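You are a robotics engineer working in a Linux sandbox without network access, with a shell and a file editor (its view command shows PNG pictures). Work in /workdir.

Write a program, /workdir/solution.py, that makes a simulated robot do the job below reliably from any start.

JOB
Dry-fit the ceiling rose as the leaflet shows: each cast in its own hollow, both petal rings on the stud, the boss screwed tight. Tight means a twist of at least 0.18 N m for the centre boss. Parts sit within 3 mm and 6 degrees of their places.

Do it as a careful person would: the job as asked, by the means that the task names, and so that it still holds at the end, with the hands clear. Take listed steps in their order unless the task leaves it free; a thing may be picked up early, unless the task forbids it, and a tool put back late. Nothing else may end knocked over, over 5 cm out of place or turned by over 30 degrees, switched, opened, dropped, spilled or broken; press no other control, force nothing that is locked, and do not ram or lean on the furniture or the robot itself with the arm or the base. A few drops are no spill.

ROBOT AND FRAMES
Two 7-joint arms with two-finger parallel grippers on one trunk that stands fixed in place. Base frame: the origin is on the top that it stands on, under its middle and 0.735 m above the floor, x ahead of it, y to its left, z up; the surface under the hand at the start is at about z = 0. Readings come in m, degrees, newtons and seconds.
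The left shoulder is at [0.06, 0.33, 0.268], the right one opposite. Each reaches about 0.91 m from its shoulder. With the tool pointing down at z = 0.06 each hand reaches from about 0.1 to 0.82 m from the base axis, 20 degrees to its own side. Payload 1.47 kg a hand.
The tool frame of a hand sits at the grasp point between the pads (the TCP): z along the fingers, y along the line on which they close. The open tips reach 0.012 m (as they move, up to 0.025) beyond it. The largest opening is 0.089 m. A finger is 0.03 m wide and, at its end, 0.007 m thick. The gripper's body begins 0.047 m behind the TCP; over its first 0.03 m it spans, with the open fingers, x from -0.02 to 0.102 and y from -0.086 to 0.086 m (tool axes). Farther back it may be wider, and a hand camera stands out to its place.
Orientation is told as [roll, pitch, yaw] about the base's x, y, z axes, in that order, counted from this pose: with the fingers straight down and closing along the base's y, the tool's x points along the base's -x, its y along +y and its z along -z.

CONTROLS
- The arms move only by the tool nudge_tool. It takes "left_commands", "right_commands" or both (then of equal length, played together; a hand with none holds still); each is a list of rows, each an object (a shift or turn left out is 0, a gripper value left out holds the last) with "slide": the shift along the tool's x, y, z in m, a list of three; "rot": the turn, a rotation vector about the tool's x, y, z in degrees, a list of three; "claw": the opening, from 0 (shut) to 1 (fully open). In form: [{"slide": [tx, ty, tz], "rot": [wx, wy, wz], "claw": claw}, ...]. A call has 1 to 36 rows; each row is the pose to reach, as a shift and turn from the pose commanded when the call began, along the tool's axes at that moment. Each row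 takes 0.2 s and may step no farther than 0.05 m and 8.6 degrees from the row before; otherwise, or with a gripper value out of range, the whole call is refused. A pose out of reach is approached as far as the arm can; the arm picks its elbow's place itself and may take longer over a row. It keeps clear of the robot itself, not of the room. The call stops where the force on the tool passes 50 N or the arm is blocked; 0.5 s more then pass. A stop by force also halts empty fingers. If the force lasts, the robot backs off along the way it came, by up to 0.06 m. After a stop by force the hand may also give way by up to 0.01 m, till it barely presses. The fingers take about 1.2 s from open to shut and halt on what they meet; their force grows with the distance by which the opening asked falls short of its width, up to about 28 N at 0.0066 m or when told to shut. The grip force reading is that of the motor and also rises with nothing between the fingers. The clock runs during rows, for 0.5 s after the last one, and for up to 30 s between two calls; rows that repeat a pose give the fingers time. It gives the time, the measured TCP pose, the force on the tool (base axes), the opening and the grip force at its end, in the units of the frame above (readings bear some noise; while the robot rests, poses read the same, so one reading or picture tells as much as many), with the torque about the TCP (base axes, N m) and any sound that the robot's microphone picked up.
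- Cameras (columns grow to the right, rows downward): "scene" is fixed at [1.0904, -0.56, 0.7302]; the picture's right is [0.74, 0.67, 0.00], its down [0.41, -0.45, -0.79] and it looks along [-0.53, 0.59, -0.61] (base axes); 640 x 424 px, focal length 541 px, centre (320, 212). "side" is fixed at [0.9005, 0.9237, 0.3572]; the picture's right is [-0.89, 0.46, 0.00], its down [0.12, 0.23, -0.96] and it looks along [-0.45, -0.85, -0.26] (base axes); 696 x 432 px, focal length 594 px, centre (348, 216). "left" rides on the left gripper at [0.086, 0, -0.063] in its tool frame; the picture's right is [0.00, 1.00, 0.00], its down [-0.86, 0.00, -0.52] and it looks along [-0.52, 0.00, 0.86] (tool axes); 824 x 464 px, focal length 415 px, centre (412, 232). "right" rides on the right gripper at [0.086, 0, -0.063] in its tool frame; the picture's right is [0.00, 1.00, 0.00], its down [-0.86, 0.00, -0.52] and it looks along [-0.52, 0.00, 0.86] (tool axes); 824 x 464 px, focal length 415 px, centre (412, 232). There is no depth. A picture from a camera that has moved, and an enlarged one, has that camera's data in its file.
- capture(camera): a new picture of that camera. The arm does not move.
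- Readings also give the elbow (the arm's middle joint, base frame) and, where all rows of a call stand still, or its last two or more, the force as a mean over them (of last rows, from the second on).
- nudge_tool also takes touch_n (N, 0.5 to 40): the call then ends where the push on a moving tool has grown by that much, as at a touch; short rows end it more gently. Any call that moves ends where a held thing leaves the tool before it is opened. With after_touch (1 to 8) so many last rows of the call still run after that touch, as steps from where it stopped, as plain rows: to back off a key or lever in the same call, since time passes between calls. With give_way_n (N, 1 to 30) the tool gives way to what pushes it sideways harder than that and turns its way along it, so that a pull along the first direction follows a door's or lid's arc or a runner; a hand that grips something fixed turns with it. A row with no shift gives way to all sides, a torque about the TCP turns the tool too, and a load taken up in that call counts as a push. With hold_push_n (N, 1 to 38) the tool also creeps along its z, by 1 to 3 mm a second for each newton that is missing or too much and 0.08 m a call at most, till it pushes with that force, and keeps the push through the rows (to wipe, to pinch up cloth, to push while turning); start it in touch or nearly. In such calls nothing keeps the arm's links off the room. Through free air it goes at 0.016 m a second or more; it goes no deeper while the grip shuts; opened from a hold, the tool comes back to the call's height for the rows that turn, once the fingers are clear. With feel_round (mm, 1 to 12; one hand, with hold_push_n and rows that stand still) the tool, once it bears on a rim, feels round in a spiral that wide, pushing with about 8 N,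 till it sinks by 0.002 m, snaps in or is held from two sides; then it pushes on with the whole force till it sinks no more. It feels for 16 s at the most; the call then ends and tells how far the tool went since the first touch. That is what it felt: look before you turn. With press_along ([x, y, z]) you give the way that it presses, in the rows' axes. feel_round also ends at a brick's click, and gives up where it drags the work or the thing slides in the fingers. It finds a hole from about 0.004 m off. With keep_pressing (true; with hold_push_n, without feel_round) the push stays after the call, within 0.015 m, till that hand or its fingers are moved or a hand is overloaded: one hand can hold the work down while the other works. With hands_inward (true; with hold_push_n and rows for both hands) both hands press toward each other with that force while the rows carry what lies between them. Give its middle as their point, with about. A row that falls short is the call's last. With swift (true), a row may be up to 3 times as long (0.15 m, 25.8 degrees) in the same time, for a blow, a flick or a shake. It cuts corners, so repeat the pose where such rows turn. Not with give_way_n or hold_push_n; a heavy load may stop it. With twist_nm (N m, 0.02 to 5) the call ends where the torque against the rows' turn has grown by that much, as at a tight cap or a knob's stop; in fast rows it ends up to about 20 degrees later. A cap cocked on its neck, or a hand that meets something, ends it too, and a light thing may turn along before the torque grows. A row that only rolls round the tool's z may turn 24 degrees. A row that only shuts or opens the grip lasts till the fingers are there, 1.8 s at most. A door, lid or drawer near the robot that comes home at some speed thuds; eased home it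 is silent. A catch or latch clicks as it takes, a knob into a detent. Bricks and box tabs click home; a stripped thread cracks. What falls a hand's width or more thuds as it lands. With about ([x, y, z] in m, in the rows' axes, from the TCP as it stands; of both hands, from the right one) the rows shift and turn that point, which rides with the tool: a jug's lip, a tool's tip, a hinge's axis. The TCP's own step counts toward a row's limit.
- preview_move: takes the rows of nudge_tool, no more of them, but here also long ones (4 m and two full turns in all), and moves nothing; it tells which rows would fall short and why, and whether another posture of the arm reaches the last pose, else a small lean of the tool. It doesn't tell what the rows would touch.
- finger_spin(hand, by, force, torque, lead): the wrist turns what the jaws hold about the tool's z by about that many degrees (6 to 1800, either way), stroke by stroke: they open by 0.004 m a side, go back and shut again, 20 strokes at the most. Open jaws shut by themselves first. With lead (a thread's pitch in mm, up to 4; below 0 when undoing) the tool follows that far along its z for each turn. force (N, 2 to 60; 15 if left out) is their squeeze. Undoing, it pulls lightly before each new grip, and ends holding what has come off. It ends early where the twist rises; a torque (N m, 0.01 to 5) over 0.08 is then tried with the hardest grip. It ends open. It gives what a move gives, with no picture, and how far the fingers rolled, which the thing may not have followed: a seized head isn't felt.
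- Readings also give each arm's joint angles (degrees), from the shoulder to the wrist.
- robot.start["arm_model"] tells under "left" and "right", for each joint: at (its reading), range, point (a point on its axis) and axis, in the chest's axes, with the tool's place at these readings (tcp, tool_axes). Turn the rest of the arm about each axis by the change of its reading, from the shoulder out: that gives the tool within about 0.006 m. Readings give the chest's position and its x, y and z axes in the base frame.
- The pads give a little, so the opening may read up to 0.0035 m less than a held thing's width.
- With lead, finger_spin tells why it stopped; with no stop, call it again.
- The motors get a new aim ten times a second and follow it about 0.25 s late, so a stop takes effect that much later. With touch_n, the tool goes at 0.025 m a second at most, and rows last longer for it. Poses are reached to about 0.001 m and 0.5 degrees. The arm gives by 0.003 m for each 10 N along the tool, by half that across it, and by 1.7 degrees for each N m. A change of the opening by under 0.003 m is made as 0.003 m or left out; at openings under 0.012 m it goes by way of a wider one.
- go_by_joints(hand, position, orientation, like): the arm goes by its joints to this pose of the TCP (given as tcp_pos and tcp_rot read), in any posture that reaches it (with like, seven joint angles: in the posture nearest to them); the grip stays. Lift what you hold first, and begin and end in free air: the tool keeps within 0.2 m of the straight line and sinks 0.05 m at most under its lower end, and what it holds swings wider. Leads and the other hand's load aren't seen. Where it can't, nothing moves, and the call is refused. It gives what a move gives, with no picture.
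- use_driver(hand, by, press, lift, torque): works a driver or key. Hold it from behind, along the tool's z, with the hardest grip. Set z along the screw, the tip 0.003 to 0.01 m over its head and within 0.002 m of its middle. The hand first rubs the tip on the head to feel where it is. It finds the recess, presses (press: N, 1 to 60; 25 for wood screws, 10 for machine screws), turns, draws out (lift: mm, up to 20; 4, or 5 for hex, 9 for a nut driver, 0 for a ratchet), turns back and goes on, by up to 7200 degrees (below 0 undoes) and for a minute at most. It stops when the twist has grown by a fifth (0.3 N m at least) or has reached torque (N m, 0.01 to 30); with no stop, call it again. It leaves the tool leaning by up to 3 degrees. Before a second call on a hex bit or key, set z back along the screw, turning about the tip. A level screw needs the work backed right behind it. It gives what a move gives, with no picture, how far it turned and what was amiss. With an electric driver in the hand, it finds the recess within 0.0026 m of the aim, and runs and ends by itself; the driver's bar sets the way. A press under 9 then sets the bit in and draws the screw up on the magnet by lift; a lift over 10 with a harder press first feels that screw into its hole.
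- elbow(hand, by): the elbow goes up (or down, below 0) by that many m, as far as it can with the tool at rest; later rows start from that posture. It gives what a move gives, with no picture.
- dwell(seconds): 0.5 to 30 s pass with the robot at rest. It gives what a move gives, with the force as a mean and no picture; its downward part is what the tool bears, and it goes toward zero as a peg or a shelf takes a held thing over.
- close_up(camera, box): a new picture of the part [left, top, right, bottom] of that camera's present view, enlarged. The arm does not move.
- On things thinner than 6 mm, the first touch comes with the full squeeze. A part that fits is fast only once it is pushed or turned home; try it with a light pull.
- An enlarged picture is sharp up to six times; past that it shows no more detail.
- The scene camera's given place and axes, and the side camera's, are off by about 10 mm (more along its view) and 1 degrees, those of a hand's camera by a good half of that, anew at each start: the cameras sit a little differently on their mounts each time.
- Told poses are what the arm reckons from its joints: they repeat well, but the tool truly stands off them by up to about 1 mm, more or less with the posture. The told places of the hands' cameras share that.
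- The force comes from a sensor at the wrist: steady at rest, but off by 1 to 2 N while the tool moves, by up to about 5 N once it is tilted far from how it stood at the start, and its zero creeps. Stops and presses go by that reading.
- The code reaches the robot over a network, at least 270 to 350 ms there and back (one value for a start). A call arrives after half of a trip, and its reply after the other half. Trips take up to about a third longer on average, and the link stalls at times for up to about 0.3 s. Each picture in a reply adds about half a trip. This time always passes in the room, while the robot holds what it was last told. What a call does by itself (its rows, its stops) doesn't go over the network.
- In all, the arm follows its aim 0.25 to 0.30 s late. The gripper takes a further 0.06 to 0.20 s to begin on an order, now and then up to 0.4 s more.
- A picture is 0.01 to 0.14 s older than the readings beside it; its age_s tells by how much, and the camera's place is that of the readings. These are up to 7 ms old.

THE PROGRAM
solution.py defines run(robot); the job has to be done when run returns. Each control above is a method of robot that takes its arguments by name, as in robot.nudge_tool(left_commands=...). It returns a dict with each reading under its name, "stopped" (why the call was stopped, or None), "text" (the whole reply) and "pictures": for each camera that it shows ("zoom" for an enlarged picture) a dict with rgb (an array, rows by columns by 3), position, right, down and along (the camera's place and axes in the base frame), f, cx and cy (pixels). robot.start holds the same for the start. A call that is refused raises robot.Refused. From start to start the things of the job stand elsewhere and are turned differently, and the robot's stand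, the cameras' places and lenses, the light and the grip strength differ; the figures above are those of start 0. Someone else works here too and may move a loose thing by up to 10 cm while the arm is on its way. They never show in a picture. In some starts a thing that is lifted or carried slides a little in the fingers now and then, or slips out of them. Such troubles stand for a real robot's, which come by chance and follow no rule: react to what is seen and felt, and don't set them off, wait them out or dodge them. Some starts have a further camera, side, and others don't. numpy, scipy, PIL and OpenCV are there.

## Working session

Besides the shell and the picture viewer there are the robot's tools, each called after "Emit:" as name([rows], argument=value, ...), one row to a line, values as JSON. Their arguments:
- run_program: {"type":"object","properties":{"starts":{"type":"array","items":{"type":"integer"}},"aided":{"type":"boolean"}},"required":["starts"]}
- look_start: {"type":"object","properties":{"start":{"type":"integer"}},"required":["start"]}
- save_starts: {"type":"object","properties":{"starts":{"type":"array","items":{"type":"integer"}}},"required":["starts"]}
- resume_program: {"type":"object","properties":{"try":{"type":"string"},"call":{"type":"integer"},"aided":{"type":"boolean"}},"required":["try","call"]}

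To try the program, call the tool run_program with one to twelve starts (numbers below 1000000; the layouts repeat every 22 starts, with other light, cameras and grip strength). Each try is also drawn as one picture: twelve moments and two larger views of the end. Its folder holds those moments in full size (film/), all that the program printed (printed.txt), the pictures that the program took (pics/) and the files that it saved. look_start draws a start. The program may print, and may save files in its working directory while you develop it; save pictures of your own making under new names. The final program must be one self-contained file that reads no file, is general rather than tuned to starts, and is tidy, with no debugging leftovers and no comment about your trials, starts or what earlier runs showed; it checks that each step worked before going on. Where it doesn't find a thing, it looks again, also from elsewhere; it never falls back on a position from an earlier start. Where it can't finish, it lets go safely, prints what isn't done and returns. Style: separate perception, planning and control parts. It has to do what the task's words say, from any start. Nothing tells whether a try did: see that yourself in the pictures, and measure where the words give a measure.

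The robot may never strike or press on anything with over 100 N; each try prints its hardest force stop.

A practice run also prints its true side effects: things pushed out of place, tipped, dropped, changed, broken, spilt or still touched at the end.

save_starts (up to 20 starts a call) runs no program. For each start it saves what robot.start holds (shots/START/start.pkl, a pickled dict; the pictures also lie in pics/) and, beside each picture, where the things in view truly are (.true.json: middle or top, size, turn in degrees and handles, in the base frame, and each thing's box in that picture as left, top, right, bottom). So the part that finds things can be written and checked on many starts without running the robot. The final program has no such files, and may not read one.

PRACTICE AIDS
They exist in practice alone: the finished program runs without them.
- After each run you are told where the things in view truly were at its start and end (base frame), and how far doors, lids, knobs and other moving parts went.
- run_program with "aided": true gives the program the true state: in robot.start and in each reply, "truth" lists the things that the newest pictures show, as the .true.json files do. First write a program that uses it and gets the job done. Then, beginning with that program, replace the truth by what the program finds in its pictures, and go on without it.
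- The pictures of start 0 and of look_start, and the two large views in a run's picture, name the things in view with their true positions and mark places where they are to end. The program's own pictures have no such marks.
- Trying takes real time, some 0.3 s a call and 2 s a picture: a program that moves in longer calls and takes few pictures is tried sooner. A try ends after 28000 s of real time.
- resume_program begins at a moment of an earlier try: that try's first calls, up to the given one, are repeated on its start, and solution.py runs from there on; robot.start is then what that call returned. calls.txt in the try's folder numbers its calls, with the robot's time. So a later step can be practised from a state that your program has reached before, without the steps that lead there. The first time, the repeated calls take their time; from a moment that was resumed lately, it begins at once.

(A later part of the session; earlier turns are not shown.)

```bash
cd /workdir; cat src/g_paths*; cat dev/hooks.py
```

```text
# ======================================================================================
# Planning: clearance, paths and places to look from
# ======================================================================================

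HAND_BOXES = np.array([[(-0.030, -0.052, -0.150), (0.030, 0.052, -0.045)],    # body
                       [(0.072, -0.018, -0.092), (0.109, 0.018, -0.051)],     # camera
                       [(0.030, -0.010, -0.150), (0.090, 0.010, -0.090)],     # its stick
                       [(-0.057, -0.020, -0.117), (-0.030, 0.020, -0.073)]])  # plug
HAND_BALLS = np.array([(0, 0.025, -0.12, 0.045), (0, -0.025, -0.12, 0.045), (0, 0.05, -0.06, 0.04),
                       (0, -0.05, -0.06, 0.04), (0, 0.035, 0, 0.03), (0, -0.035, 0, 0.03),
                       (0.092, 0, -0.072, 0.025), (0.06, 0, -0.12, 0.025), (-0.03, 0, -0.095, 0.03)])
TRUNK_BALLS = np.array([(*centre, radius) for start, end, radius in (
    ((0, 0, 0.02), (0, 0, 0.08), 0.05), ((0.03, 0, 0.09), (-0.06, 0, 0.09), 0.035),
    ((-0.04, 0, 0.1), (-0.14, 0, 0.7), 0.025),
    ((0.06, 0.33, 0.02), (0.06, 0.33, 0.2), 0.065), ((0.06, -0.33, 0.02), (0.06, -0.33, 0.2), 0.065),
) for centre in rod_points(start, end, 0.05)])
STUD_POINTS = np.vstack([at_height(circle(3 * MM, 4), z) for z in np.linspace(0, STUD_HEIGHT, 7)])


def other_hand(hand):
    return HANDS[1 - HANDS.index(hand)]


def hand_boxes(opening):
    return np.vstack([finger_boxes(opening), HAND_BOXES])


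def leaflet_distance(bench, points):
    """From the board, and from the stand behind it."""
    local = apply(inverse(bench.leaflet), points)
    length, half = LEAFLET_SIZE[0] / 2, LEAFLET_SIZE[1] / 2
    board = box_distance(apply(inverse(LEAFLET_ON_FOOT), local), (-length, -half, -0.006), (length, half, 0))
    return np.minimum(board, box_distance(local, (-0.17, -half, 0), (-0.06, half, 0.1)))


def ball_gap(centres, radii, others):
    """The least gap between each of a stack of ball sets and a set of other balls."""
    squared = np.sum(centres ** 2, -1)[..., None] + np.sum(others[:, :3] ** 2, 1) - 2 * centres @ others[:, :3].T
    return (np.sqrt(squared.clip(0)) - others[:, 3] - radii[:, None]).min((-1, -2))


def body_balls(hand, joints):
    """Centres and radii of the balls that cover an arm and its hand."""
    centres = np.concatenate([arm_balls(hand, joints), apply(tool_pose(hand, joints), HAND_BALLS[:, :3])], -2)
    return centres, np.r_[ARM_BALLS[:, 3], HAND_BALLS[:, 3]]


def clutter(bench, parts):
    """Points on the stud and on these parts."""
    return np.vstack([apply(bench.plate, STUD_POINTS)] + [apply(part.pose, part.shape.shell) for part in parts])


def box_gap(tools, boxes, points, limit):
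    """For each tool pose, the least distance of points from its boxes, up to a limit."""
    gaps = np.full(len(tools), limit)
    if len(points):
        low, high = boxes[:, 0].min(0) - limit, boxes[:, 1].max(0) + limit
        for batch in np.array_split(np.arange(len(tools)), 1 + len(tools) * len(points) // 400000):
            local = apply(inverse(tools[batch]), points)
            rows, columns = np.nonzero(np.all((local > low) & (local < high), -1))
            near = box_distance(local[rows, columns][:, None], boxes[:, 0], boxes[:, 1]).min(1, initial=limit)
            np.minimum.at(gaps, batch[rows], near)
    return gaps


def ground_gap(bench, tools, points):
    """For each tool pose, the least height over the ground of points that ride with the tool."""
    places = apply(tools, points)
    return (places[..., 2] - bench.ground(places, 3 * MM)).min(-1)


def hand_gaps(bench, tools, opening, parts, limit=0.02):
    """For each tool pose, the hand's gaps to the ground, and to the parts and the leaflet."""
    boxes = hand_boxes(opening)
    corners = np.vstack([box_corners(*box) for box in boxes])
    rim = apply(bench.leaflet @ LEAFLET_ON_FOOT, LEAFLET.points)
    from_leaflet = np.minimum(leaflet_distance(bench, apply(tools, corners)).min(1),
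                              box_gap(tools, boxes, rim, limit + bench.doubt)) - bench.doubt
    from_parts = box_gap(tools, boxes, clutter(bench, parts), limit)
    return ground_gap(bench, tools, corners), np.minimum(from_parts, from_leaflet)


def travel(start, end):
    """About how long a move between postures takes, in degrees of the slowest joint."""
    return (np.abs(end - start) * [1, 1, 1, 1, 0.6, 0.6, 0.4]).max(-1)


class Reach:
    """Where one arm can go from its present joints while the other one stands still."""

    def __init__(self, bench, hand, joints, other_joints):
        self.bench, self.hand, self.joints = bench, hand, joints
        self.other = np.c_[body_balls(other_hand(hand), other_joints)]
        self.margin = 4 * MM + bench.doubt
        self.turning_range = self._turning_range()

    def _turning_range(self):
        """How far the first joint turns either way before the shoulder's hub meets the leaflet."""
        angles = np.arange(-168.0, 169, 2)
        hub = (ARM_BALLS[:, 4] == 1) & (ARM_BALLS[:, 2] < 0)
        centres = arm_balls(self.hand, np.outer(angles, np.eye(7)[0]))[:, hub]
        gaps = (leaflet_distance(self.bench, centres) - ARM_BALLS[hub, 3]).min(1)
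        stretch = np.cumsum(gaps < 2 * MM)
        clear = np.flatnonzero(gaps >= 2 * MM)
        own = angles[stretch == stretch[clear[np.abs(angles[clear] - self.joints[0]).argmin()]]]
        return own[0], own[-1]

    def arm_room(self, joints):
        """For a stack of postures, the room left over from the margins that the arm keeps."""
        centres, radii = body_balls(self.hand, joints)
        link = np.r_[ARM_BALLS[:, 4], [6] * len(HAND_BALLS)]
        arm, upper, outer, wrist = (link > 0) & (link < 6), link == 1, link >= 3, link >= 5
        # With the upper arm upright the robot holds its first joint only loosely.
        sway = 2 + 14 * np.exp(-np.abs(joints[:, 1]) / 7)
        swayed = [(centres[:, upper] - shoulder(self.hand)) @ turn(EZ, way * sway) + shoulder(self.hand) for way in (-1, 1)]
        leaflet = leaflet_distance(self.bench, np.hstack([centres[:, arm], *swayed]))
        itself = np.linalg.norm(centres[:, wrist, None] - centres[:, None, link <= 1], axis=-1)
        return np.min([
            (leaflet - np.r_[radii[arm], radii[upper], radii[upper]]).min(1) - self.margin,
            (centres[:, arm, 2] - radii[arm] - self.bench.ground(centres[:, arm], 0.05)).min(1) - 0.042,
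            ball_gap(centres[:, outer], radii[outer], TRUNK_BALLS) - 0.01,
            ball_gap(centres, radii, self.other) - 0.04,
            (itself - radii[wrist, None] - radii[link <= 1]).min((1, 2)) - 0.02], 0)

    def postures(self, tools, swivels=(0, -15, -30, -45, 20, -60, 45, -75, 75)):
        """For a stack of tool poses, the joints with the least swivel that leave room,
        and for which of the poses there are any."""
        joints, found = np.zeros((len(tools), 7)), np.zeros(len(tools), bool)
        todo = np.arange(len(tools))
        for swivel in swivels:
            if not len(todo):
                break
            solution, solved = solve_joints(self.hand, tools[todo], swivel)
            clear = solved & (solution[:, 0] > self.turning_range[0]) & (solution[:, 0] < self.turning_range[1])
            if clear.any():
                clear[clear] = self.arm_room(solution[clear]) >= 0
            joints[todo[clear]], found[todo[clear]] = solution[clear], True
            todo = todo[~clear & (solved | (swivel != 0))]
        return joints, found

    def parked(self):
        """A posture high up at the arm's own side."""
        headings = SIDE[self.hand] * np.array([-25, -15, -40, -5, 10])
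        places = shoulder(self.hand) + at_height(arc(0.33, headings), 0.17)
        joints, found = self.postures(make_pose(places, turn(EZ, headings + 180) @ TOOL_DOWN))
        return joints[found][0] if found.any() else self.joints

    def viewpoints(self, targets, distances, leans):
        """Postures, and camera poses, from which the hand's camera looks at one of the targets.
        A lean is the camera's from the vertical; at 31 degrees the fingers point straight down."""
        choices = itertools.product(targets, distances, leans, range(0, 360, 20))
        target, distance, lean, yaw = map(np.array, zip(*choices))
        axes = turn(EZ, yaw) @ turn(EY, 31.17 - lean) @ TOOL_DOWN @ CAMERA_IN_TOOL[:3, :3]
        cameras = make_pose(target - distance[:, None] * axes[:, :, 2], axes)
        tools = cameras @ inverse(CAMERA_IN_TOOL)
        joints, found = self.postures(tools, (0, -30, -60, 30))
        if found.any():
            found[found] = np.min(hand_gaps(self.bench, tools[found], FULL_OPENING, self.bench.parts, 0.04), 0) > 0.03
        return joints[found], cameras[found]


class Router:
    """Finds an arm's way through free air, as postures to pass straight between."""

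    def __init__(self, reach, opening, load=None):
        """A load is a part whose pose is given in the tool's frame."""
        self.reach, self.hand, self.opening, self.load = reach, reach.hand, opening, load

    def room(self, joints):
        """Room to spare for the arm, for the hand and for its load, in each posture."""
        bench, tools = self.reach.bench, tool_pose(self.hand, joints)
        margin = 0.012 if self.load else 0.025
        rooms = [self.reach.arm_room(joints),
                 np.min(hand_gaps(bench, tools, self.opening, bench.parts, 0.03), 0) - margin]
        if self.load:
            shell = apply(self.load.pose, self.load.shape.shell)
            box = np.array([[self.load.shape.low, self.load.shape.high]])
            rooms.append(np.min([ground_gap(bench, tools, shell),
                                 box_gap(tools @ self.load.pose, box, clutter(bench, bench.parts), 0.03),
                                 leaflet_distance(bench, apply(tools, shell)).min(1) - bench.doubt], 0) - margin)
        return np.stack(rooms, 1)

    def passable(self, start, end):
        """Whether a straight move in the joints is clear, and of a kind that the robot accepts."""
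        joints = np.linspace(start, end, 4 + int(np.abs(end - start) @ [0.6, 0.6, 0.3, 0.4, 0.2, 0.3, 0.15]))
        places = tool_pose(self.hand, joints)[:, :3, 3]
        if places[:, 2].min() < places[[0, -1], 2].min() - 0.04:
            return False
        if np.linalg.norm(places - np.linspace(places[0], places[-1], len(places)), axis=1).max() > 0.17:
            return False
        room = self.room(joints)
        return np.all(room >= np.minimum(room[[0, -1]].min(0), 0) - 1.5 * MM)

    def waypoints(self, start, goal, wide):
        """Postures between and above the two ends; for a wide search also scattered ones."""
        shares = np.linspace(0, 1, 5)
        between = start + (goal - start) * shares[:, None]
        tools = tool_pose(self.hand, between)
        tools[:, 2, 3] = np.interp(shares, [0, 1], tools[[0, -1], 2, 3])
        points = []
        for rise in (0, 0.015, 0.035, 0.07, 0.14, 0.24, 0.34):
            joints, solved = solve_joints(self.hand, shifted(tools, rise * EZ), near=between)
            points += [joints[solved], between[~solved] + np.array([0, -1, 0, 0.3, 0, 0.5, 0]) * 130 * rise]
        points = np.vstack(points)
        if wide:
            scatter = np.random.default_rng(0).normal(size=(8, *points.shape)) * [15, 10, 15, 15, 15, 15, 50]
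            points = np.vstack([points, *(points + scatter)])
        points = points[np.all((points > JOINT_LOW) & (points < JOINT_HIGH), 1)]
        return points[self.room(points).min(1) >= 0] if len(points) else points

    def route(self, goal, barred=()):
        """The postures on the way to the goal, or None. A load is kept low, so that it can't
        fall far. Barred are pairs of postures between which the robot would not go."""
        start = self.reach.joints
        for wide in (False, True):
            nodes = np.vstack([start, goal, self.waypoints(start, goal, wide)])
            heights = tool_pose(self.hand, nodes)[:, 2, 3]
            costs = (20 + travel(nodes[:, None], nodes)) * (1 + (8 if self.load else 0.3) * np.add.outer(heights, heights))
            for ends in barred:
                costs[np.ix_(*(np.abs(nodes - end).max(1) < 8 for end in ends))] = 0
            cleared = set()
            for _ in range(400):
                before = dijkstra(costs, indices=0, return_predecessors=True)[1]
                if before[1] < 0:
                    break
                path = [1]
                while path[0]:
                    path.insert(0, before[path[0]])
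                for leg in zip(path, path[1:]):
                    if leg not in cleared and not self.passable(*nodes[list(leg)]):
                        costs[leg] = 0
                        break
                    cleared.add(leg)
                else:
                    return nodes[path[1:]]
        return None


def in_sight(bench, cameras, points):
    """For each pose of a hand's camera, which points it shows well with the fingers open."""
    local = apply(inverse(cameras), points)
    across, down = np.abs(local[..., 0]) / local[..., 2], local[..., 1] / local[..., 2]
    seen = (local[..., 2] > 0) & (across < 0.88) & (np.abs(down) < 0.48) & ((down < 0.12) | (across < 0.33))
    to_eye = cameras[:, None, :3, 3] - points
    seen &= (angle_between(to_eye, EZ) < 48) & (np.linalg.norm(to_eye, axis=-1) < 0.52)
    for share in np.linspace(0.1, 0.9, 9):
        seen &= leaflet_distance(bench, points + share * to_eye) > 0.02
    return seen


def plate_views(reach, earlier):
    """Postures that show the whole plate; first those turned farthest from the earlier views."""
    joints, cameras = reach.viewpoints([reach.bench.plate[:3, 3]], [0.34], [-10, 10, 31])
    merit = -0.1 * travel(reach.joints, joints) - 0.2 * np.abs(joints[:, 2])
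    if earlier and len(joints):
        turns = [np.linalg.norm(rotation_vector(cameras[:, :3, :3] @ view.told[:3, :3].T), axis=1) for view in earlier]
        merit += np.degrees(np.min(turns, 0)).clip(0, 95)
    return joints[np.argsort(-merit)]


def leaflet_views(reach):
    """Postures from which the camera faces the leaflet, the squarest first."""
    board = reach.bench.leaflet @ LEAFLET_ON_FOOT
    joints, cameras = reach.viewpoints([board[:3, 3] + 0.03 * EZ], [0.40, 0.46], [31, 45])
    return joints[np.argsort(angle_between(-cameras[:, :3, 2], board[:3, 2]) + 0.1 * travel(reach.joints, joints))]


def spot_views(reach, place, earlier):
    """Postures that show a place from near, first those that add most to the earlier views."""
    joints, cameras = reach.viewpoints([place], [0.26, 0.33], [-20, 0, 15, 31])
    to_eye = cameras[:, :3, 3] - place
    merit = -0.1 * travel(reach.joints, joints) - 0.2 * np.abs(joints[:, 2]) - 100 * np.linalg.norm(to_eye, axis=1)
    for view in earlier:
        merit += angle_between(to_eye, view.eye - place).clip(0, 40)
    order = np.argsort(-merit)
    return joints[order[in_sight(reach.bench, cameras[order], place[None])[:, 0]]]


def survey_points(bench, border):
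    """Where loose parts may lie: on the mat and within a border round it."""
    x, y = (np.linspace(-half, half, int(half / 0.02)) for half in MAT_SIZE / 2 + border)
    points = apply(bench.mat, np.array(list(itertools.product(x, y, [0.01]))))
    return points[leaflet_distance(bench, points) > 0.03]


def plan_survey(reaches, points, cameras_so_far=()):
    """Hands and postures that show each point from two places, besides the cameras so far."""
    targets = points[::max(1, len(points) // 30)]
    options = [reach.viewpoints(targets, [0.33], [-20, 0, 20]) for reach in reaches]
    hands = [reach.hand for reach, (joints, _) in zip(reaches, options) for _ in joints]
    joints, cameras = (np.vstack(column) for column in zip(*options))
    cameras = np.vstack([cameras, np.reshape(cameras_so_far, (-1, 4, 4))])
    seen, to_eye = in_sight(reaches[0].bench, cameras, points), unit(cameras[:, None, :3, 3] - points)
    worth = seen * to_eye[..., 2] ** 2
    wanted, chosen = np.full(len(points), 2.0), []

    def take(k):
        wanted[seen[k]] -= 1
        worth[:, seen[k]] *= angle_between(to_eye[:, seen[k]], to_eye[k, seen[k]]) > 18

    for k in range(len(joints), len(cameras)):
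        take(k)
    while len(joints) and len(chosen) < 12:
        gains = (worth[:len(joints)] @ wanted.clip(0)) * (1 - np.abs(joints) @ [0, 0, 0.002, 0, 0, 0, 0.0007])
        if gains.max() < 0.4 + 0.006 * len(points):
            break
        chosen.append(gains.argmax())
        take(chosen[-1])
    order = [reach.hand for reach in reaches]
    return sorted(((hands[k], joints[k]) for k in chosen), key=lambda look: (order.index(look[0]), look[1][6]))
# development only: logging of calls and pictures
import pickle, time, sys, glob
LOG=open('log.txt','w',buffering=1); T0=time.time(); SHOTS=[]
np.set_printoptions(precision=4,suppress=True,linewidth=200)
def log(*a): print('[%4.0f]'%(time.time()-T0),*a,file=LOG)
_call=Hands.call
def call(self,control,**kw):
    hand=kw.get('hand') or ('left' if 'left_commands' in kw else 'right'); t0=self.readings['time']
    try: r=_call(self,control,**kw)
    except Hitch as e: log('   REFUSED',control,hand,e,np.round(kw.get('like',0))); raise
    R=self.readings; x=''
    if 'like' in kw: x='dq %s err %s'%(np.round(self.joints(hand)-kw['like'])[:3],np.round((self.tool(hand)[:3,3]-kw['position'])*1000,1))
    else: x=str({k:(v if not k.endswith('commands') else (len(v),np.round(v[-1].get('slide',0),4).tolist(),v[-1].get('claw'))) for k,v in kw.items()})
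    log('   #%d'%self.robot_calls(),control[:5],hand[0],'%.1fs'%(R['time']-t0),np.round(self.joints(hand)).astype(int).tolist(),R[hand+'_tcp_pos'],'op',R[hand+'_opening'],R[hand+'_grip_force'],'F',R[hand+'_force'],x,r or '')
    if 'sound' in R['text'] or 'hear' in R['text']: log('      TEXT',' | '.join(l for l in R['text'].split('\n') if not l.startswith(('left_','right_','chest','time'))))
    return r
NC=[0]
def robot_calls(self): NC[0]+=1; return NC[0]
Hands.call=call; Hands.robot_calls=robot_calls
_vi=View.__init__
def vi(self,picture,mount_error=np.eye(4),tool=None,opening=FULL_OPENING):
    _vi(self,picture,mount_error,tool,opening); self.id=len(SHOTS)
    p={k:v for k,v in picture.items() if k!='rgb'}; p['png']=cv2.imencode('.jpg',picture['rgb'],[cv2.IMWRITE_JPEG_QUALITY,97,cv2.IMWRITE_JPEG_SAMPLING_FACTOR,cv2.IMWRITE_JPEG_SAMPLING_FACTOR_444])[1]
    SHOTS.append(dict(picture=p,mount=mount_error,tool=tool,opening=opening))
View.__init__=vi
_look=Hands.look
def look(self,camera):
    self.robot=Spy(self.robot); v=_look(self,camera); T=self.robot.last.get('truth'); self.robot=self.robot.robot
    SHOTS[v.id]['cam']=camera; SHOTS[v.id]['truth']=T; log('   #%d'%self.robot_calls(),'view',v.id,camera)
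    if T and v.tool is not None:
        t=min(T,key=lambda t:np.linalg.norm(np.array(t['centre'])-v.tool[:3,3])); c=apply(inverse(v.tool),np.array([t['centre']]))[0]
        if np.linalg.norm(c)<.045: log('      TRUE in tool',t['name'],np.round(c*1000,1),'yaw %.1f'%((t['yaw']-yaw_of(v.tool)+180)%360-180),'tilt',t['tilt'])
    return v
class Spy:
    def __init__(s,robot): s.robot=robot
    def __getattr__(s,n):
        def f(**kw): s.last=getattr(s.robot,n)(**kw); return s.last
        return f
Hands.look=look
def dump(job,**kw):
    b=job.bench
    pickle.dump(dict(shots=SHOTS,marks=MARKS,mount=job.hands.mount_error,joints={h:job.hands.joints(h) for h in HANDS},bench=b and dict(plate=b.plate,mat=b.mat,leaflet=b.leaflet,parts=[(p.shape.name,p.pose,p.score,p.seat) for p in b.parts]),**kw),open('dump.pkl','wb'))
MARKS=[]
def mark(view,part,plate=None): MARKS.append((len(SHOTS)-1 if view is None else view.id,part.shape.name,part.pose,plate))
def tw(a,b): return np.round(twist_between(a,b,a[:3,3])*[1e3,1e3,1e3,57.3,57.3,57.3],1)

CHECKS={}
def packp(p): return (p.shape.name,p.pose,p.score,p.seat)
def checkpoint(job):
    b=job.bench; l=job.load
    CHECKS[NC[0]]=dict(plate=b.plate,mat=b.mat,leaflet=b.leaflet,parts=[packp(p) for p in b.parts],mount=dict(job.hands.mount_error),active=job.active,load=l and (l.hand,packp(l.part),l.width))
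    log('CHECK',NC[0]); pickle.dump(CHECKS,open('checks.pkl','wb'))
def restore(job,run,k):
    c=pickle.load(open((glob.glob(f'/workdir/runs/{run}/checks.pkl') or glob.glob(f'/workdir/runs/{run}*/checks.pkl'))[0],'rb'))[k]; N={s.name:s for s in SEATS}
    un=lambda n,p,sc,se: Part(N[n],p,sc,se)
    job.bench=Bench(c['plate'],c['mat'],c['leaflet'],0.003,[un(*p) for p in c['parts']]); job.hands.mount_error=c['mount']; job.active=c["active"]; NC[0]=k; job.surveyed=True
    if c['load']: job.load=Load(c['load'][0],un(*c['load'][1]),c['load'][2])

RNG=np.random.default_rng(1); ERR=0
def INJECT(goal):
    if not ERR: return goal
    e=at_height(arc(ERR*MM,RNG.uniform(0,360,1)),0)[0]; log('INJECT',e*1000); return shifted(goal,e)

JOBS=[]; _ji=Job.__init__
def ji(self,robot): _ji(self,robot); JOBS.append(self)
Job.__init__=ji; _run=run
def run(robot):
    try: _run(robot)
    finally: dump(JOBS[-1])

REVIEW_AT=set()
_ts=Job.take_step
def ts(self):
    _ts(self)
    n=len(self.bench.seated())
    if n in REVIEW_AT: REVIEW_AT.discard(n); log('EXTRA REVIEW',n); self.inspect_plate()
Job.take_step=ts

CHAOS=0
_go=Job.go; LOADS=[]
def chaos_go(self,hand,goal):
    if CHAOS and self.load and self.load.hand==hand and not any(l is self.load for l in LOADS):
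        if not LOADS: globals()['RNG']=np.random.default_rng(int(abs(self.bench.plate[0,3])*1e7))
        LOADS.append(self.load)
        if RNG.random()<CHAOS:
            path=Router(self.reach(hand),self.hands.opening(hand),self.load.part).route(goal)
            if path is not None:
                path=np.vstack([self.hands.joints(hand),path]); s=np.r_[0,np.cumsum(np.linalg.norm(np.diff(tool_pose(hand,path)[:,:3,3],axis=0),axis=1))]
                f=min(RNG.uniform(0.15,1.1),1)*s[-1]; j=np.array([np.interp(f,s,path[:,k]) for k in range(7)])
                for q in [*path[1:][s[1:]<f],j]: self.hands.go(hand,q)
                self.hands.set_opening(hand,self.load.width+0.012)
                log('CHAOS drop',self.load.part.shape.name,self.hands.tool(hand)[:3,3],'r %.3f'%np.linalg.norm(self.hands.tool(hand)[:2,3]-self.bench.plate[:2,3]))
                self.check_load()
    _go(self,hand,goal)
Job.go=chaos_go
```

```bash
cd /workdir; for s in 25; do ./lg 030_start$s 'plate fit\|HOVER\|BETWEEN\|CHECK\|DOWN\|HOME\|SEEN' 150 | tail -60; done
```

```text
[ 574] REVIEW broad leaf 0 True [ 0.5 -0.6  0.3 -0.  -0.1 -0.2] sc 0.94 n 284 misfit 1.0
[ 574] REVIEW broad leaf 3 True [-0.8  0.1  0.3 -0.2  0.2 -0.3] sc 0.91 n 276 misfit 1.0
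[ 574] REVIEW slim leaf 1 True [-0.9 -0.2  0.2  0.   0.1  0.1] sc 0.91 n 184 misfit 0.9
[ 574] REVIEW slim leaf 0 True [1.  0.1 0.3 0.  0.  0.4] sc 0.91 n 190 misfit 1.2
[ 575] REVIEW slim leaf 3 True [-0.3 -0.6  0.3 -0.   0.   1. ] sc 0.91 n 179 misfit 1.1
[ 575] REVIEW slim leaf 2 True [-0.2  2.1 -0.1 -0.  -0.  -3.7] sc 0.17 n 46 misfit 3.6
[ 576] SEARCH slim leaf 8
[ 625] SURVEY 19 19 [([0.67, -0.06], 0.09), ([0.22, -0.22], 0.12), ([0.71, 0.47], 0.1)]
[ 625] SEARCH slim leaf 9
[ 641] REVIEW broad leaf 1 True [-0.  -0.1  0.3  0.3 -0.2  0.3] sc 0.87 n 254 misfit 0.6
[ 641] REVIEW broad leaf 2 True [-0.4 -0.4  0.2 -0.   0.2  0.3] sc 0.85 n 258 misfit 0.8
[ 641] REVIEW broad leaf 0 True [ 0.5 -0.6  0.2  0.1 -0.5  0.1] sc 0.85 n 259 misfit 0.9
[ 641] REVIEW broad leaf 3 True [-0.8  0.1  0.4 -0.2 -0.1  0.5] sc 0.87 n 259 misfit 1.1
[ 641] REVIEW slim leaf 1 True [-0.7 -0.2  0.4  0.   0.1 -0.7] sc 0.89 n 178 misfit 1.0
[ 641] REVIEW slim leaf 0 True [ 0.8 -0.1  0.4  0.1 -0.1  0.4] sc 0.80 n 170 misfit 1.0
[ 641] REVIEW slim leaf 3 True [-0.1 -0.4  0.2 -0.  -0.   0.7] sc 0.87 n 174 misfit 0.8
[ 641] REVIEW slim leaf 2 True [-0.1  0.5 -0.1  0.  -0.   1.2] sc 0.07 n 29 misfit 1.0
[ 642] SEARCH slim leaf 10
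[ 684] SURVEY 19 19 [([0.67, -0.02], 0.13), ([0.11, -0.35], 0.13), ([0.1, 0.32], 0.11)]
[ 684] SEARCH slim leaf 11
[ 699] REVIEW broad leaf 1 True [-0.2 -0.   0.2  0.2  0.2 -0.2] sc 0.93 n 274 misfit 0.4
[ 699] REVIEW broad leaf 2 True [-0.4 -0.5  0.2 -0.   0.4  0.3] sc 0.93 n 268 misfit 0.9
[ 699] REVIEW broad leaf 0 True [ 0.5 -0.6  0.3 -0.  -0.1 -0.2] sc 0.93 n 283 misfit 0.9
[ 699] REVIEW broad leaf 3 True [-0.8  0.1  0.2 -0.2  0.3 -0. ] sc 0.91 n 276 misfit 0.9
[ 699] REVIEW slim leaf 1 True [-0.8 -0.2  0.2  0.   0.1  0. ] sc 0.91 n 184 misfit 0.9
[ 699] REVIEW slim leaf 0 True [ 1.   0.1  0.3  0.1 -0.   0.4] sc 0.90 n 187 misfit 1.2
[ 699] REVIEW slim leaf 3 True [-0.3 -0.6  0.2 -0.   0.   0.8] sc 0.91 n 180 misfit 1.1
[ 699] REVIEW slim leaf 2 True [-0.   2.1 -0.1 -0.  -0.  -3.4] sc 0.16 n 45 misfit 3.4
[ 700] SEARCH slim leaf 12
[ 745] SURVEY 19 19 [([0.1, 0.33], 0.16), ([0.08, 0.38], 0.09), ([0.77, 0.37], 0.05)]
[ 745] SEARCH slim leaf 13
[ 760] REVIEW broad leaf 1 True [ 0.  -0.1  0.3  0.2 -0.2 -0.4] sc 0.88 n 262 misfit 0.5
[ 760] REVIEW broad leaf 2 True [-0.2 -0.6  0.2 -0.1  0.1  0.7] sc 0.86 n 266 misfit 1.1
[ 760] REVIEW broad leaf 0 True [ 0.6 -0.7  0.2 -0.2 -0.6  0.2] sc 0.85 n 251 misfit 1.0
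[ 760] REVIEW broad leaf 3 True [-0.7  0.2  0.3 -0.4 -0.2 -0.1] sc 0.87 n 257 misfit 1.0
[ 760] REVIEW slim leaf 1 True [-0.7 -0.2  0.4  0.   0.   0.1] sc 0.83 n 174 misfit 0.9
[ 760] REVIEW slim leaf 0 True [ 1.1  0.1  0.2 -0.  -0.1  0.4] sc 0.86 n 165 misfit 1.3
[ 761] REVIEW slim leaf 3 True [-0.3 -0.5  0.5 -0.1 -0.1  0.5] sc 0.82 n 173 misfit 0.9
[ 761] REVIEW slim leaf 2 True [-1.2 -0.1 -0.  -0.  -0.   1.9] sc 0.07 n 28 misfit 2.0
[ 761] SEARCH slim leaf 14
[ 824] SURVEY 18 18 [([0.1, 0.34], 0.23), ([0.1, -0.2], 0.18), ([0.1, 0.3], 0.14)]
[ 824] SURVEY 18 18 [([0.1, -0.2], 0.18), ([0.1, 0.3], 0.14), ([0.56, 0.36], 0.07)]
[ 853] SURVEY 18 18 [([0.1, 0.3], 0.14), ([0.56, 0.36], 0.07), ([0.1, -0.33], 0.09)]
[ 853] SURVEY 18 18 [([0.56, 0.36], 0.07), ([0.1, -0.33], 0.09), ([0.73, 0.52], 0.03)]
[ 871] SURVEY 19 19 [([0.1, -0.33], 0.09), ([0.73, 0.52], 0.03)]
[ 872] SEARCH slim leaf 15
[ 884] REVIEW broad leaf 1 True [-0.1 -0.2  0.2  0.2 -0.  -0. ] sc 0.88 n 266 misfit 0.4
[ 884] REVIEW broad leaf 2 True [-0.4 -0.5  0.3 -0.2  0.3  0.5] sc 0.89 n 262 misfit 1.0
[ 884] REVIEW broad leaf 0 True [ 0.4 -0.7  0.3 -0.2 -0.4 -0.1] sc 0.89 n 262 misfit 1.0
[ 884] REVIEW broad leaf 3 True [-0.8  0.   0.3 -0.4 -0.  -0. ] sc 0.88 n 260 misfit 1.0
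[ 884] REVIEW slim leaf 1 True [-0.7 -0.3  0.6  0.   0.1  0. ] sc 0.87 n 180 misfit 1.0
[ 884] REVIEW slim leaf 0 True [ 0.9  0.   0.4  0.  -0.1  0.1] sc 0.86 n 171 misfit 1.1
[ 884] REVIEW slim leaf 3 True [-0.3 -0.6  0.4 -0.1 -0.1  1.1] sc 0.84 n 168 misfit 1.2
[ 884] REVIEW slim leaf 2 True [ 0.2  1.5 -0.1 -0.   0.  -1.9] sc 0.13 n 41 misfit 2.1
[ 888] SEARCH slim leaf 16
[ 942] SURVEY 17 17 [([0.67, -0.08], 0.17), ([0.11, -0.35], 0.15), ([0.11, -0.34], 0.15)]
[ 951] SURVEY 17 17 [([0.11, -0.35], 0.15), ([0.11, -0.34], 0.15), ([0.1, -0.35], 0.11)]
[ 952] SURVEY 17 17 [([0.1, 0.32], 0.1), ([0.11, 0.33], 0.08), ([0.23, -0.2], 0.07)]
[ 952] SURVEY 17 17 [([0.23, -0.2], 0.07), ([0.26, 0.59], 0.03), ([0.77, -0.01], 0.03)]
[ 952] SURVEY 17 17 [([0.26, 0.59], 0.03), ([0.77, -0.01], 0.03), ([0.12, -0.31], 0.03)]
```

```bash
cd /workdir; for s in 25 26 31 23 29 32; do echo == $s; ./lg 030_start$s 'plate fit\|HOVER\|BETWEEN\|CHECK\|DOWN\|HOME\|REVIEW\|SEEN\|TRUE\|SURVEY\|SPIN' 130 | grep -B1 'CHAOS\|HITCH\|SEARCH.* 1$\|TEXT' | grep -v '^--'; done; grep -n 'force' runs/030_start25/log.txt | cut -c1-330 | head
```

```text
== 25
[ 205] PLAN broad leaf [0.5992 0.1649 0.019 ] tilt 0 sc 0.78 left tilts 0 0 seat 3 open 0.058
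[ 210] HITCH the broad leaf was not between the fingers
[ 244] PLAN broad leaf [0.4892 0.1647 0.019 ] tilt 0 sc 0.74 left tilts 0 0 seat 3 open 0.058
[ 256] CHAOS drop broad leaf [ 0.5183 -0.0312  0.1083] r 0.041
[ 256] HITCH the broad leaf slipped out of the fingers
[ 291] PLAN slim leaf [0.5992 0.3019 0.0192] tilt 0 sc 0.80 left tilts 0 0 seat 1 open 0.037
[ 300] CHAOS drop slim leaf [0.5108 0.0971 0.0844] r 0.159
[ 300] HITCH the slim leaf slipped out of the fingers
[ 350] PLAN slim leaf [0.4085 0.4023 0.0166] tilt 15 sc 0.88 left tilts 15 0 seat 3 open 0.037
[ 364] SEARCH slim leaf 1
== 26
[ 249] PLAN broad leaf [0.6003 0.065  0.019 ] tilt 0 sc 0.76 left tilts 0 0 seat 0 open 0.058
[ 257] CHAOS drop broad leaf [ 0.603  -0.0612  0.084 ] r 0.150
[ 257] HITCH the broad leaf slipped out of the fingers
[ 266] SEARCH broad leaf 1
== 31
[ 276] PLAN slim leaf [0.4993 0.201  0.0192] tilt 0 sc 0.77 left tilts 0 0 seat 1 open 0.037
[ 283] CHAOS drop slim leaf [0.4795 0.0132 0.0859] r 0.175
[ 283] HITCH the slim leaf slipped out of the fingers
[ 292] PLAN slim leaf [0.6431 0.2505 0.0192] tilt 0 sc 0.76 left tilts 0 0 seat 1 open 0.037
[ 300] CHAOS drop slim leaf [0.5645 0.0549 0.0825] r 0.228
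[ 300] HITCH the slim leaf slipped out of the fingers
[ 358] PLAN slim leaf [0.4773 0.0103 0.0209] tilt 8 sc 0.79 left tilts 28 20 seat None open 0.068
[ 361] SEARCH slim leaf 1
== 23
[ 205] PLAN broad leaf [0.6003 0.2402 0.019 ] tilt 0 sc 0.79 left tilts 0 0 seat 1 open 0.058
[ 214] CHAOS drop broad leaf [0.5546 0.1181 0.0806] r 0.189
[ 214] HITCH the broad leaf slipped out of the fingers
[ 223] PLAN broad leaf [0.55   0.1237 0.019 ] tilt 0 sc 0.88 left tilts 0 0 seat 1 open 0.050
[ 227] HITCH the broad leaf was not between the fingers
[ 239] PLAN broad leaf [0.5503 0.124  0.019 ] tilt 0 sc 0.84 left tilts 0 0 seat 1 open 0.050
[ 249] CHAOS drop broad leaf [0.5269 0.0971 0.0785] r 0.161
[ 249] HITCH the broad leaf slipped out of the fingers
[ 296] PLAN broad leaf [0.6059 0.172  0.019 ] tilt 0 sc 0.79 left tilts 0 0 seat 3 open 0.089
[ 305] CHAOS drop broad leaf [0.5885 0.0558 0.0857] r 0.151
[ 305] HITCH the broad leaf slipped out of the fingers
[ 320] PLAN broad leaf [0.5896 0.0539 0.0373] tilt 4 sc 0.84 left tilts 4 0 seat 3 open 0.058
[ 328] CHAOS drop broad leaf [0.5746 0.011  0.1018] r 0.110
[ 328] HITCH the broad leaf slipped out of the fingers
[ 363] PLAN broad leaf [0.571  0.1305 0.0191] tilt 179 sc 0.96 left tilts 61 30 seat None open 0.089
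[ 373] CHAOS drop broad leaf [0.5996 0.1309 0.0722] r 0.220
[ 373] HITCH the broad leaf slipped out of the fingers
[ 407] PLAN broad leaf [0.5934 0.1436 0.03  ] tilt 92 sc 0.78 left tilts 47 30 seat None open 0.089
[ 417] CHAOS drop broad leaf [0.5902 0.1224 0.0713] r 0.208
[ 417] HITCH the broad leaf slipped out of the fingers
[ 458] PLAN slim leaf [0.5337 0.359  0.0192] tilt 0 sc 0.87 left tilts 0 0 seat 2 open 0.037
[ 467] CHAOS drop slim leaf [0.5475 0.2598 0.0867] r 0.325
[ 467] HITCH the slim leaf slipped out of the fingers
[ 474] PLAN slim leaf [0.5484 0.2571 0.0192] tilt 0 sc 0.86 left tilts 0 0 seat 2 open 0.037
[ 483] CHAOS drop slim leaf [ 0.4308 -0.1203  0.0885] r 0.085
[ 483] HITCH the slim leaf slipped out of the fingers
[ 494] PLAN slim leaf [ 0.4314 -0.131   0.0362] tilt 0 sc 0.51 left tilts 0 0 seat 2 open 0.037
[ 501] CHAOS drop slim leaf [ 0.4307 -0.1203  0.0888] r 0.085
[ 501] HITCH the slim leaf slipped out of the fingers
[ 558] PLAN slim leaf [ 0.4309 -0.119   0.0373] tilt 83 sc 0.51 right tilts 23 30 seat None open 0.068
[ 566] SEARCH slim leaf 1
[ 614] PLAN slim leaf [ 0.4313 -0.1216  0.0373] tilt 36 sc 0.63 right tilts 14 15 seat None open 0.060
[ 622] CHAOS drop slim leaf [ 0.5022 -0.1915  0.0924] r 0.132
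[ 622] HITCH the slim leaf slipped out of the fingers
[ 711] PLAN flower [ 0.3813 -0.4871  0.0185] tilt 0 sc 0.72 right tilts 0 0 seat 3 open 0.046
[ 720] CHAOS drop flower [ 0.5823 -0.1524  0.0883] r 0.131
[ 720] HITCH the flower slipped out of the fingers
[ 745] PLAN flower [ 0.5978 -0.1553  0.0355] tilt 0 sc 0.71 right tilts 0 0 seat 3 open 0.046
[ 753] CHAOS drop flower [ 0.5926 -0.1541  0.0919] r 0.139
[ 753] HITCH the flower slipped out of the fingers
[ 792] FELT short 4.2 lateral [0.9129 0.5183]
[ 792] HITCH the flower would not go home
[ 879] PLAN flower [0.544  0.1435 0.024 ] tilt 90 sc 0.88 right tilts 16 45 seat None open 0.046
[ 889] CHAOS drop flower [0.5531 0.1273 0.0758] r 0.199
[ 889] HITCH the flower slipped out of the fingers
[1074] PLAN boss [0.3441 0.3641 0.024 ] tilt 0 sc 0.67 left tilts 0 0 seat 0 open 0.043
[1084] CHAOS drop boss [0.4397 0.2757 0.1056] r 0.340
[1084] HITCH the boss slipped out of the fingers
[1095] PLAN boss [0.4403 0.2761 0.024 ] tilt 0 sc 0.65 left tilts 0 0 seat 0 open 0.043
[1106] CHAOS drop boss [0.5053 0.0023 0.1179] r 0.064
[1106] HITCH the boss slipped out of the fingers
[1115] SEARCH boss 1
== 29
[ 244] PLAN broad leaf [0.4904 0.2397 0.019 ] tilt 0 sc 0.76 left tilts 0 0 seat 3 open 0.058
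[ 255] CHAOS drop broad leaf [ 0.5237 -0.0615  0.1164] r 0.033
[ 255] HITCH the broad leaf slipped out of the fingers
[ 270] PLAN broad leaf [ 0.5214 -0.0799  0.036 ] tilt 0 sc 0.59 left tilts 0 0 seat 3 open 0.058
[ 279] CHAOS drop broad leaf [ 0.5109 -0.108   0.126 ] r 0.052
[ 279] HITCH the broad leaf slipped out of the fingers
[ 290] PLAN broad leaf [ 0.5025 -0.121   0.038 ] tilt 9 sc 0.89 left tilts 9 0 seat 3 open 0.058
[ 299] CHAOS drop broad leaf [ 0.4912 -0.1361  0.088 ] r 0.076
[ 299] HITCH the broad leaf slipped out of the fingers
[ 310] PLAN broad leaf [ 0.4928 -0.1439  0.0368] tilt 9 sc 0.94 left tilts 9 0 seat 3 open 0.058
[ 318] CHAOS drop broad leaf [ 0.492 -0.14   0.089] r 0.080
[ 318] HITCH the broad leaf slipped out of the fingers
[ 328] PLAN broad leaf [ 0.4935 -0.1452  0.0374] tilt 8 sc 0.92 left tilts 8 0 seat 3 open 0.058
[ 335] CHAOS drop broad leaf [ 0.4919 -0.144   0.0919] r 0.084
[ 335] HITCH the broad leaf slipped out of the fingers
[ 378] PLAN slim leaf [0.6718 0.3248 0.0192] tilt 0 sc 0.76 left tilts 0 0 seat 0 open 0.037
[ 386] CHAOS drop slim leaf [0.6663 0.233  0.0778] r 0.341
[ 386] HITCH the slim leaf slipped out of the fingers
[ 409] PLAN slim leaf [0.6619 0.2328 0.0192] tilt 0 sc 0.75 left tilts 0 0 seat 0 open 0.037
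[ 418] CHAOS drop slim leaf [ 0.5501 -0.0001  0.0881] r 0.085
[ 418] HITCH the slim leaf slipped out of the fingers
[ 583] PLAN beaded border [ 0.3636 -0.3955  0.019 ] tilt 0 sc 0.82 right tilts 0 0 seat 3 open 0.035
[ 592] CHAOS drop beaded border [ 0.4925 -0.282   0.0878] r 0.222
[ 592] HITCH the beaded border slipped out of the fingers
[ 637] PLAN beaded border [ 0.6154 -0.3345  0.019 ] tilt 0 sc 0.83 right tilts 0 0 seat 1 open 0.035
[ 647] CHAOS drop beaded border [ 0.5706 -0.0121  0.1177] r 0.093
[ 647] HITCH the beaded border slipped out of the fingers
[ 654] SEARCH beaded border 1
[ 708] PLAN beaded border [ 0.5337 -0.0243  0.0437] tilt 1 sc 0.90 left tilts 1 0 seat 0 open 0.035
[ 719] CHAOS drop beaded border [ 0.6125 -0.0036  0.0877] r 0.134
[ 719] HITCH the beaded border slipped out of the fingers
[ 764] FELT short 4.4 lateral [0.3927 0.0295]
[ 764] HITCH the beaded border would not go home
[ 781] PLAN beaded border [0.5902 0.1818 0.0195] tilt 179 sc 0.92 left tilts 29 60 seat None open 0.035
[ 798]       TEXT left joints allow a turn about the tool's z of: [310.0, -50.0] | the left upper arm leant on something, up to 5 
== 32
[ 189] PLAN broad leaf [0.4889 0.2399 0.019 ] tilt 0 sc 0.58 left tilts 0 0 seat 1 open 0.058
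[ 198] HITCH the broad leaf slipped out of the fingers
[ 233] PLAN broad leaf [0.5986 0.2402 0.019 ] tilt 0 sc 0.60 left tilts 0 0 seat 2 open 0.058
[ 243] CHAOS drop broad leaf [ 0.4116 -0.0591  0.1213] r 0.078
[ 243] HITCH the broad leaf slipped out of the fingers
[ 256] PLAN broad leaf [ 0.3779 -0.0609  0.0406] tilt 8 sc 0.65 left tilts 8 0 seat 2 open 0.058
[ 268] HITCH the broad leaf would not go home
[ 284] PLAN broad leaf [0.4887 0.1654 0.019 ] tilt 0 sc 0.65 left tilts 0 0 seat 2 open 0.089
[ 293] CHAOS drop broad leaf [ 0.4351 -0.0241  0.0819] r 0.066
[ 293] HITCH the broad leaf slipped out of the fingers
[ 322] PLAN broad leaf [0.6005 0.1389 0.019 ] tilt 0 sc 0.58 left tilts 0 0 seat 3 open 0.058
[ 325] HITCH the broad leaf was not between the fingers
[ 332] PLAN broad leaf [0.589  0.2226 0.019 ] tilt 0 sc 0.56 left tilts 0 0 seat 3 open 0.058
[ 341] CHAOS drop broad leaf [ 0.4888 -0.1382  0.0873] r 0.078
[ 341] HITCH the broad leaf slipped out of the fingers
[ 477] PLAN slim leaf [0.6707 0.399  0.0166] tilt 15 sc 0.87 left tilts 15 0 seat 3 open 0.037
[ 485]       TEXT left joints allow a turn about the tool's z of: [130.0, -270.0] | heard: thud | hardest press of base, trunk or 
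[ 485] CHAOS drop slim leaf [0.6816 0.2242 0.0786] r 0.343
[ 485] HITCH the slim leaf slipped out of the fingers
[ 489] SEARCH slim leaf 1
66:[ 177]    #56 nudge l 3.3s [34, 26, 2, 114, -1, 40, -53] [0.4899, 0.0186, 0.0525] op 0.0421 26.6 F [0.1, 0.2, 0.6] {'left_commands': (12, [-0.0, -0.0, 0.011], None), 'touch_n': 4} stopped in row 12 (left hand): the force on the tool changed by as much as was asked; the commanded pose now lies on the row's line, as far along a
93:[ 198]    #71 nudge l 2.9s [47, 25, 1, 116, -1, 40, 49] [0.4107, -0.0605, 0.0522] op 0.0421 26.9 F [-0.1, 0.6, 0.3] {'left_commands': (11, [-0.0, 0.0, 0.011], None), 'touch_n': 4} stopped in row 10 (left hand): the force on the tool changed by as much as was asked; the commanded pose now lies on the row's line, as far along a
135:[ 237]    #95 nudge l 3.3s [38, 46, 2, 80, -2, 54, -51] [0.5649, -0.0714, 0.0464] op 0.074 27.4 F [0.3, -0.4, 0.5] {'left_commands': (12, [0.0001, 0.0, 0.011], None), 'touch_n': 4} stopped in row 12 (left hand): the force on the tool changed by as much as was asked; the commanded pose now lies on the row's line, as far along
194:[ 284]    #126 nudge r 3.0s [22, 19, 2, 126, 0, 36, 24] [0.5002, -0.1357, 0.0475] op 0.074 27.5 F [0.9, -0.4, 1.4] {'right_commands': (12, [0.0001, 0.0, 0.011], None), 'touch_n': 4} stopped in row 11 (right hand): the force on the tool changed by as much as was asked; the commanded pose now lies on the row's line, as far alo
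243:[ 321]    #155 nudge l 3.3s [42, 20, 0, 123, 0, 37, -3] [0.4285, 0.0002, 0.0531] op 0.0208 28.0 F [0.1, 0.1, 0.5] {'left_commands': (12, [-0.0, -0.0, 0.011], None), 'touch_n': 4} stopped in row 12 (left hand): the force on the tool changed by as much as was asked; the commanded pose now lies on the row's line, as far along a
269:[ 338]    #169 nudge l 2.2s [32, 35, 2, 98, -1, 48, -100] [0.5506, -0.0002, 0.0583] op 0.0208 28.5 F [0.0, 0.0, -0.1] {'left_commands': (12, [-0.0001, 0.0, 0.011], None), 'touch_n': 4} stopped in row 6 (left hand): the force on the tool changed by as much as was asked; the commanded pose now lies on the row's line, as far al
297:[ 362]    #184 nudge l 3.1s [42, 49, 1, 74, -1, 57, -1] [0.5487, -0.1195, 0.0545] op 0.0213 27.5 F [-0.3, 0.0, 0.7] {'left_commands': (12, [-0.0001, 0.0001, 0.011], None), 'touch_n': 4} stopped in row 12 (left hand): the force on the tool changed by as much as was asked; the commanded pose now lies on the row's line, as far 
698:[ 795]    #461 go_by r 2.2s [-70, -14, 2, 136, -10, 27, 17] [0.2383, -0.7997, 0.271] op 0.0888 0.1 F [0.0, 2.1, 0.5] dq [-39. -61.   2.] err [-468.9  -29.1   20.4] stopped (right hand): the force on the tool passed its limit at 50 N (the readings are from after the stop); the commanded pose is now the measured one
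737:[ 898]    #479 go_by r 1.7s [-52, 30, 2, 69, 1, 88, -166] [0.4371, -0.7787, 0.2598] op 0.0888 0.0 F [-0.4, 8.9, 4.3] dq [ 35. -17.   2.] err [335.1 171.6   9.2] stopped (right hand): the force on the tool passed its limit at 50 N (the readings are from after the stop); the commanded pose is now the measured one
```

```bash
cd /workdir; ls runs/030_start25 runs/030_start25/film | head -40; sed -n '694,700p;733,739p' runs/030_start25/log.txt | cut -c1-700; grep -n 'TEXT' runs/030_start29/log.txt | cut -c1-600 | tail -3
```

```text
runs/030_start25:
calls.txt
checks.pkl
dump.pkl
film
film.png
log.txt
pics
printed.txt
solution.py

runs/030_start25/film:
00_0s.png
01_36s.png
02_75s.png
03_127s.png
04_182s.png
05_257s.png
06_357s.png
07_496s.png
08_693s.png
09_812s.png
10_950s.png
11_1109s.png
[ 792]    #457 go_by r 3.3s [-18, 3, -4, 122, 2, 24, -3] [0.606, -0.5438, 0.2508] op 0.0888 0.1 F [0.2, 0.6, 0.7] dq [ 4. -0. -4.] err [-0.2 -0.3  0.2] 
[ 793]    #458 view 183 right
[ 794]    #459 go_by r 2.7s [-73, -22, -1, 148, -9, 24, 14] [0.1817, -0.7663, 0.251] op 0.0888 0.0 F [0.2, 0.0, 1.3] dq [ 1. -0. -1.] err [-0.9 -0.2  0.4] 
[ 794]    #460 view 184 right
[ 795]    #461 go_by r 2.2s [-70, -14, 2, 136, -10, 27, 17] [0.2383, -0.7997, 0.271] op 0.0888 0.1 F [0.0, 2.1, 0.5] dq [-39. -61.   2.] err [-468.9  -29.1   20.4] stopped (right hand): the force on the tool passed its limit at 50 N (the readings are from after the stop); the commanded pose is now the measured one
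[ 824] SURVEY 18 18 [([0.1, 0.34], 0.23), ([0.1, -0.2], 0.18), ([0.1, 0.3], 0.14)]
[ 824] SURVEY 18 18 [([0.1, -0.2], 0.18), ([0.1, 0.3], 0.14), ([0.56, 0.36], 0.07)]
[ 884] REVIEW slim leaf 2 True [ 0.2  1.5 -0.1 -0.   0.  -1.9] sc 0.13 n 41 misfit 2.1
[ 888] CHECK 477
[ 888] SEARCH slim leaf 16
[ 897]    #478 go_by r 9.3s [-27, 19, 1, 88, 1, 79, -166] [0.5524, -0.5659, 0.252] op 0.0888 0.0 F [0.1, 0.2, 0.3] dq [ 0. -0. -0.] err [0.2 1.4 0.1] 
[ 898]    #479 go_by r 1.7s [-52, 30, 2, 69, 1, 88, -166] [0.4371, -0.7787, 0.2598] op 0.0888 0.0 F [-0.4, 8.9, 4.3] dq [ 35. -17.   2.] err [335.1 171.6   9.2] stopped (right hand): the force on the tool passed its limit at 50 N (the readings are from after the stop); the commanded pose is now the measured one
[ 899]    #480 go_by r 3.0s [-8, -8, -1, 122, 15, 93, -152] [0.3824, -0.3147, 0.251] op 0.0888 0.0 F [0.4, 0.6, 0.1] dq [ 1.  0. -1.] err [ 0.9 -0.8  0.4] 
[ 899]    #481 view 192 right
863:[ 798]       TEXT left joints allow a turn about the tool's z of: [310.0, -50.0] | the left upper arm leant on something, up to 5 N | heard: crash
```

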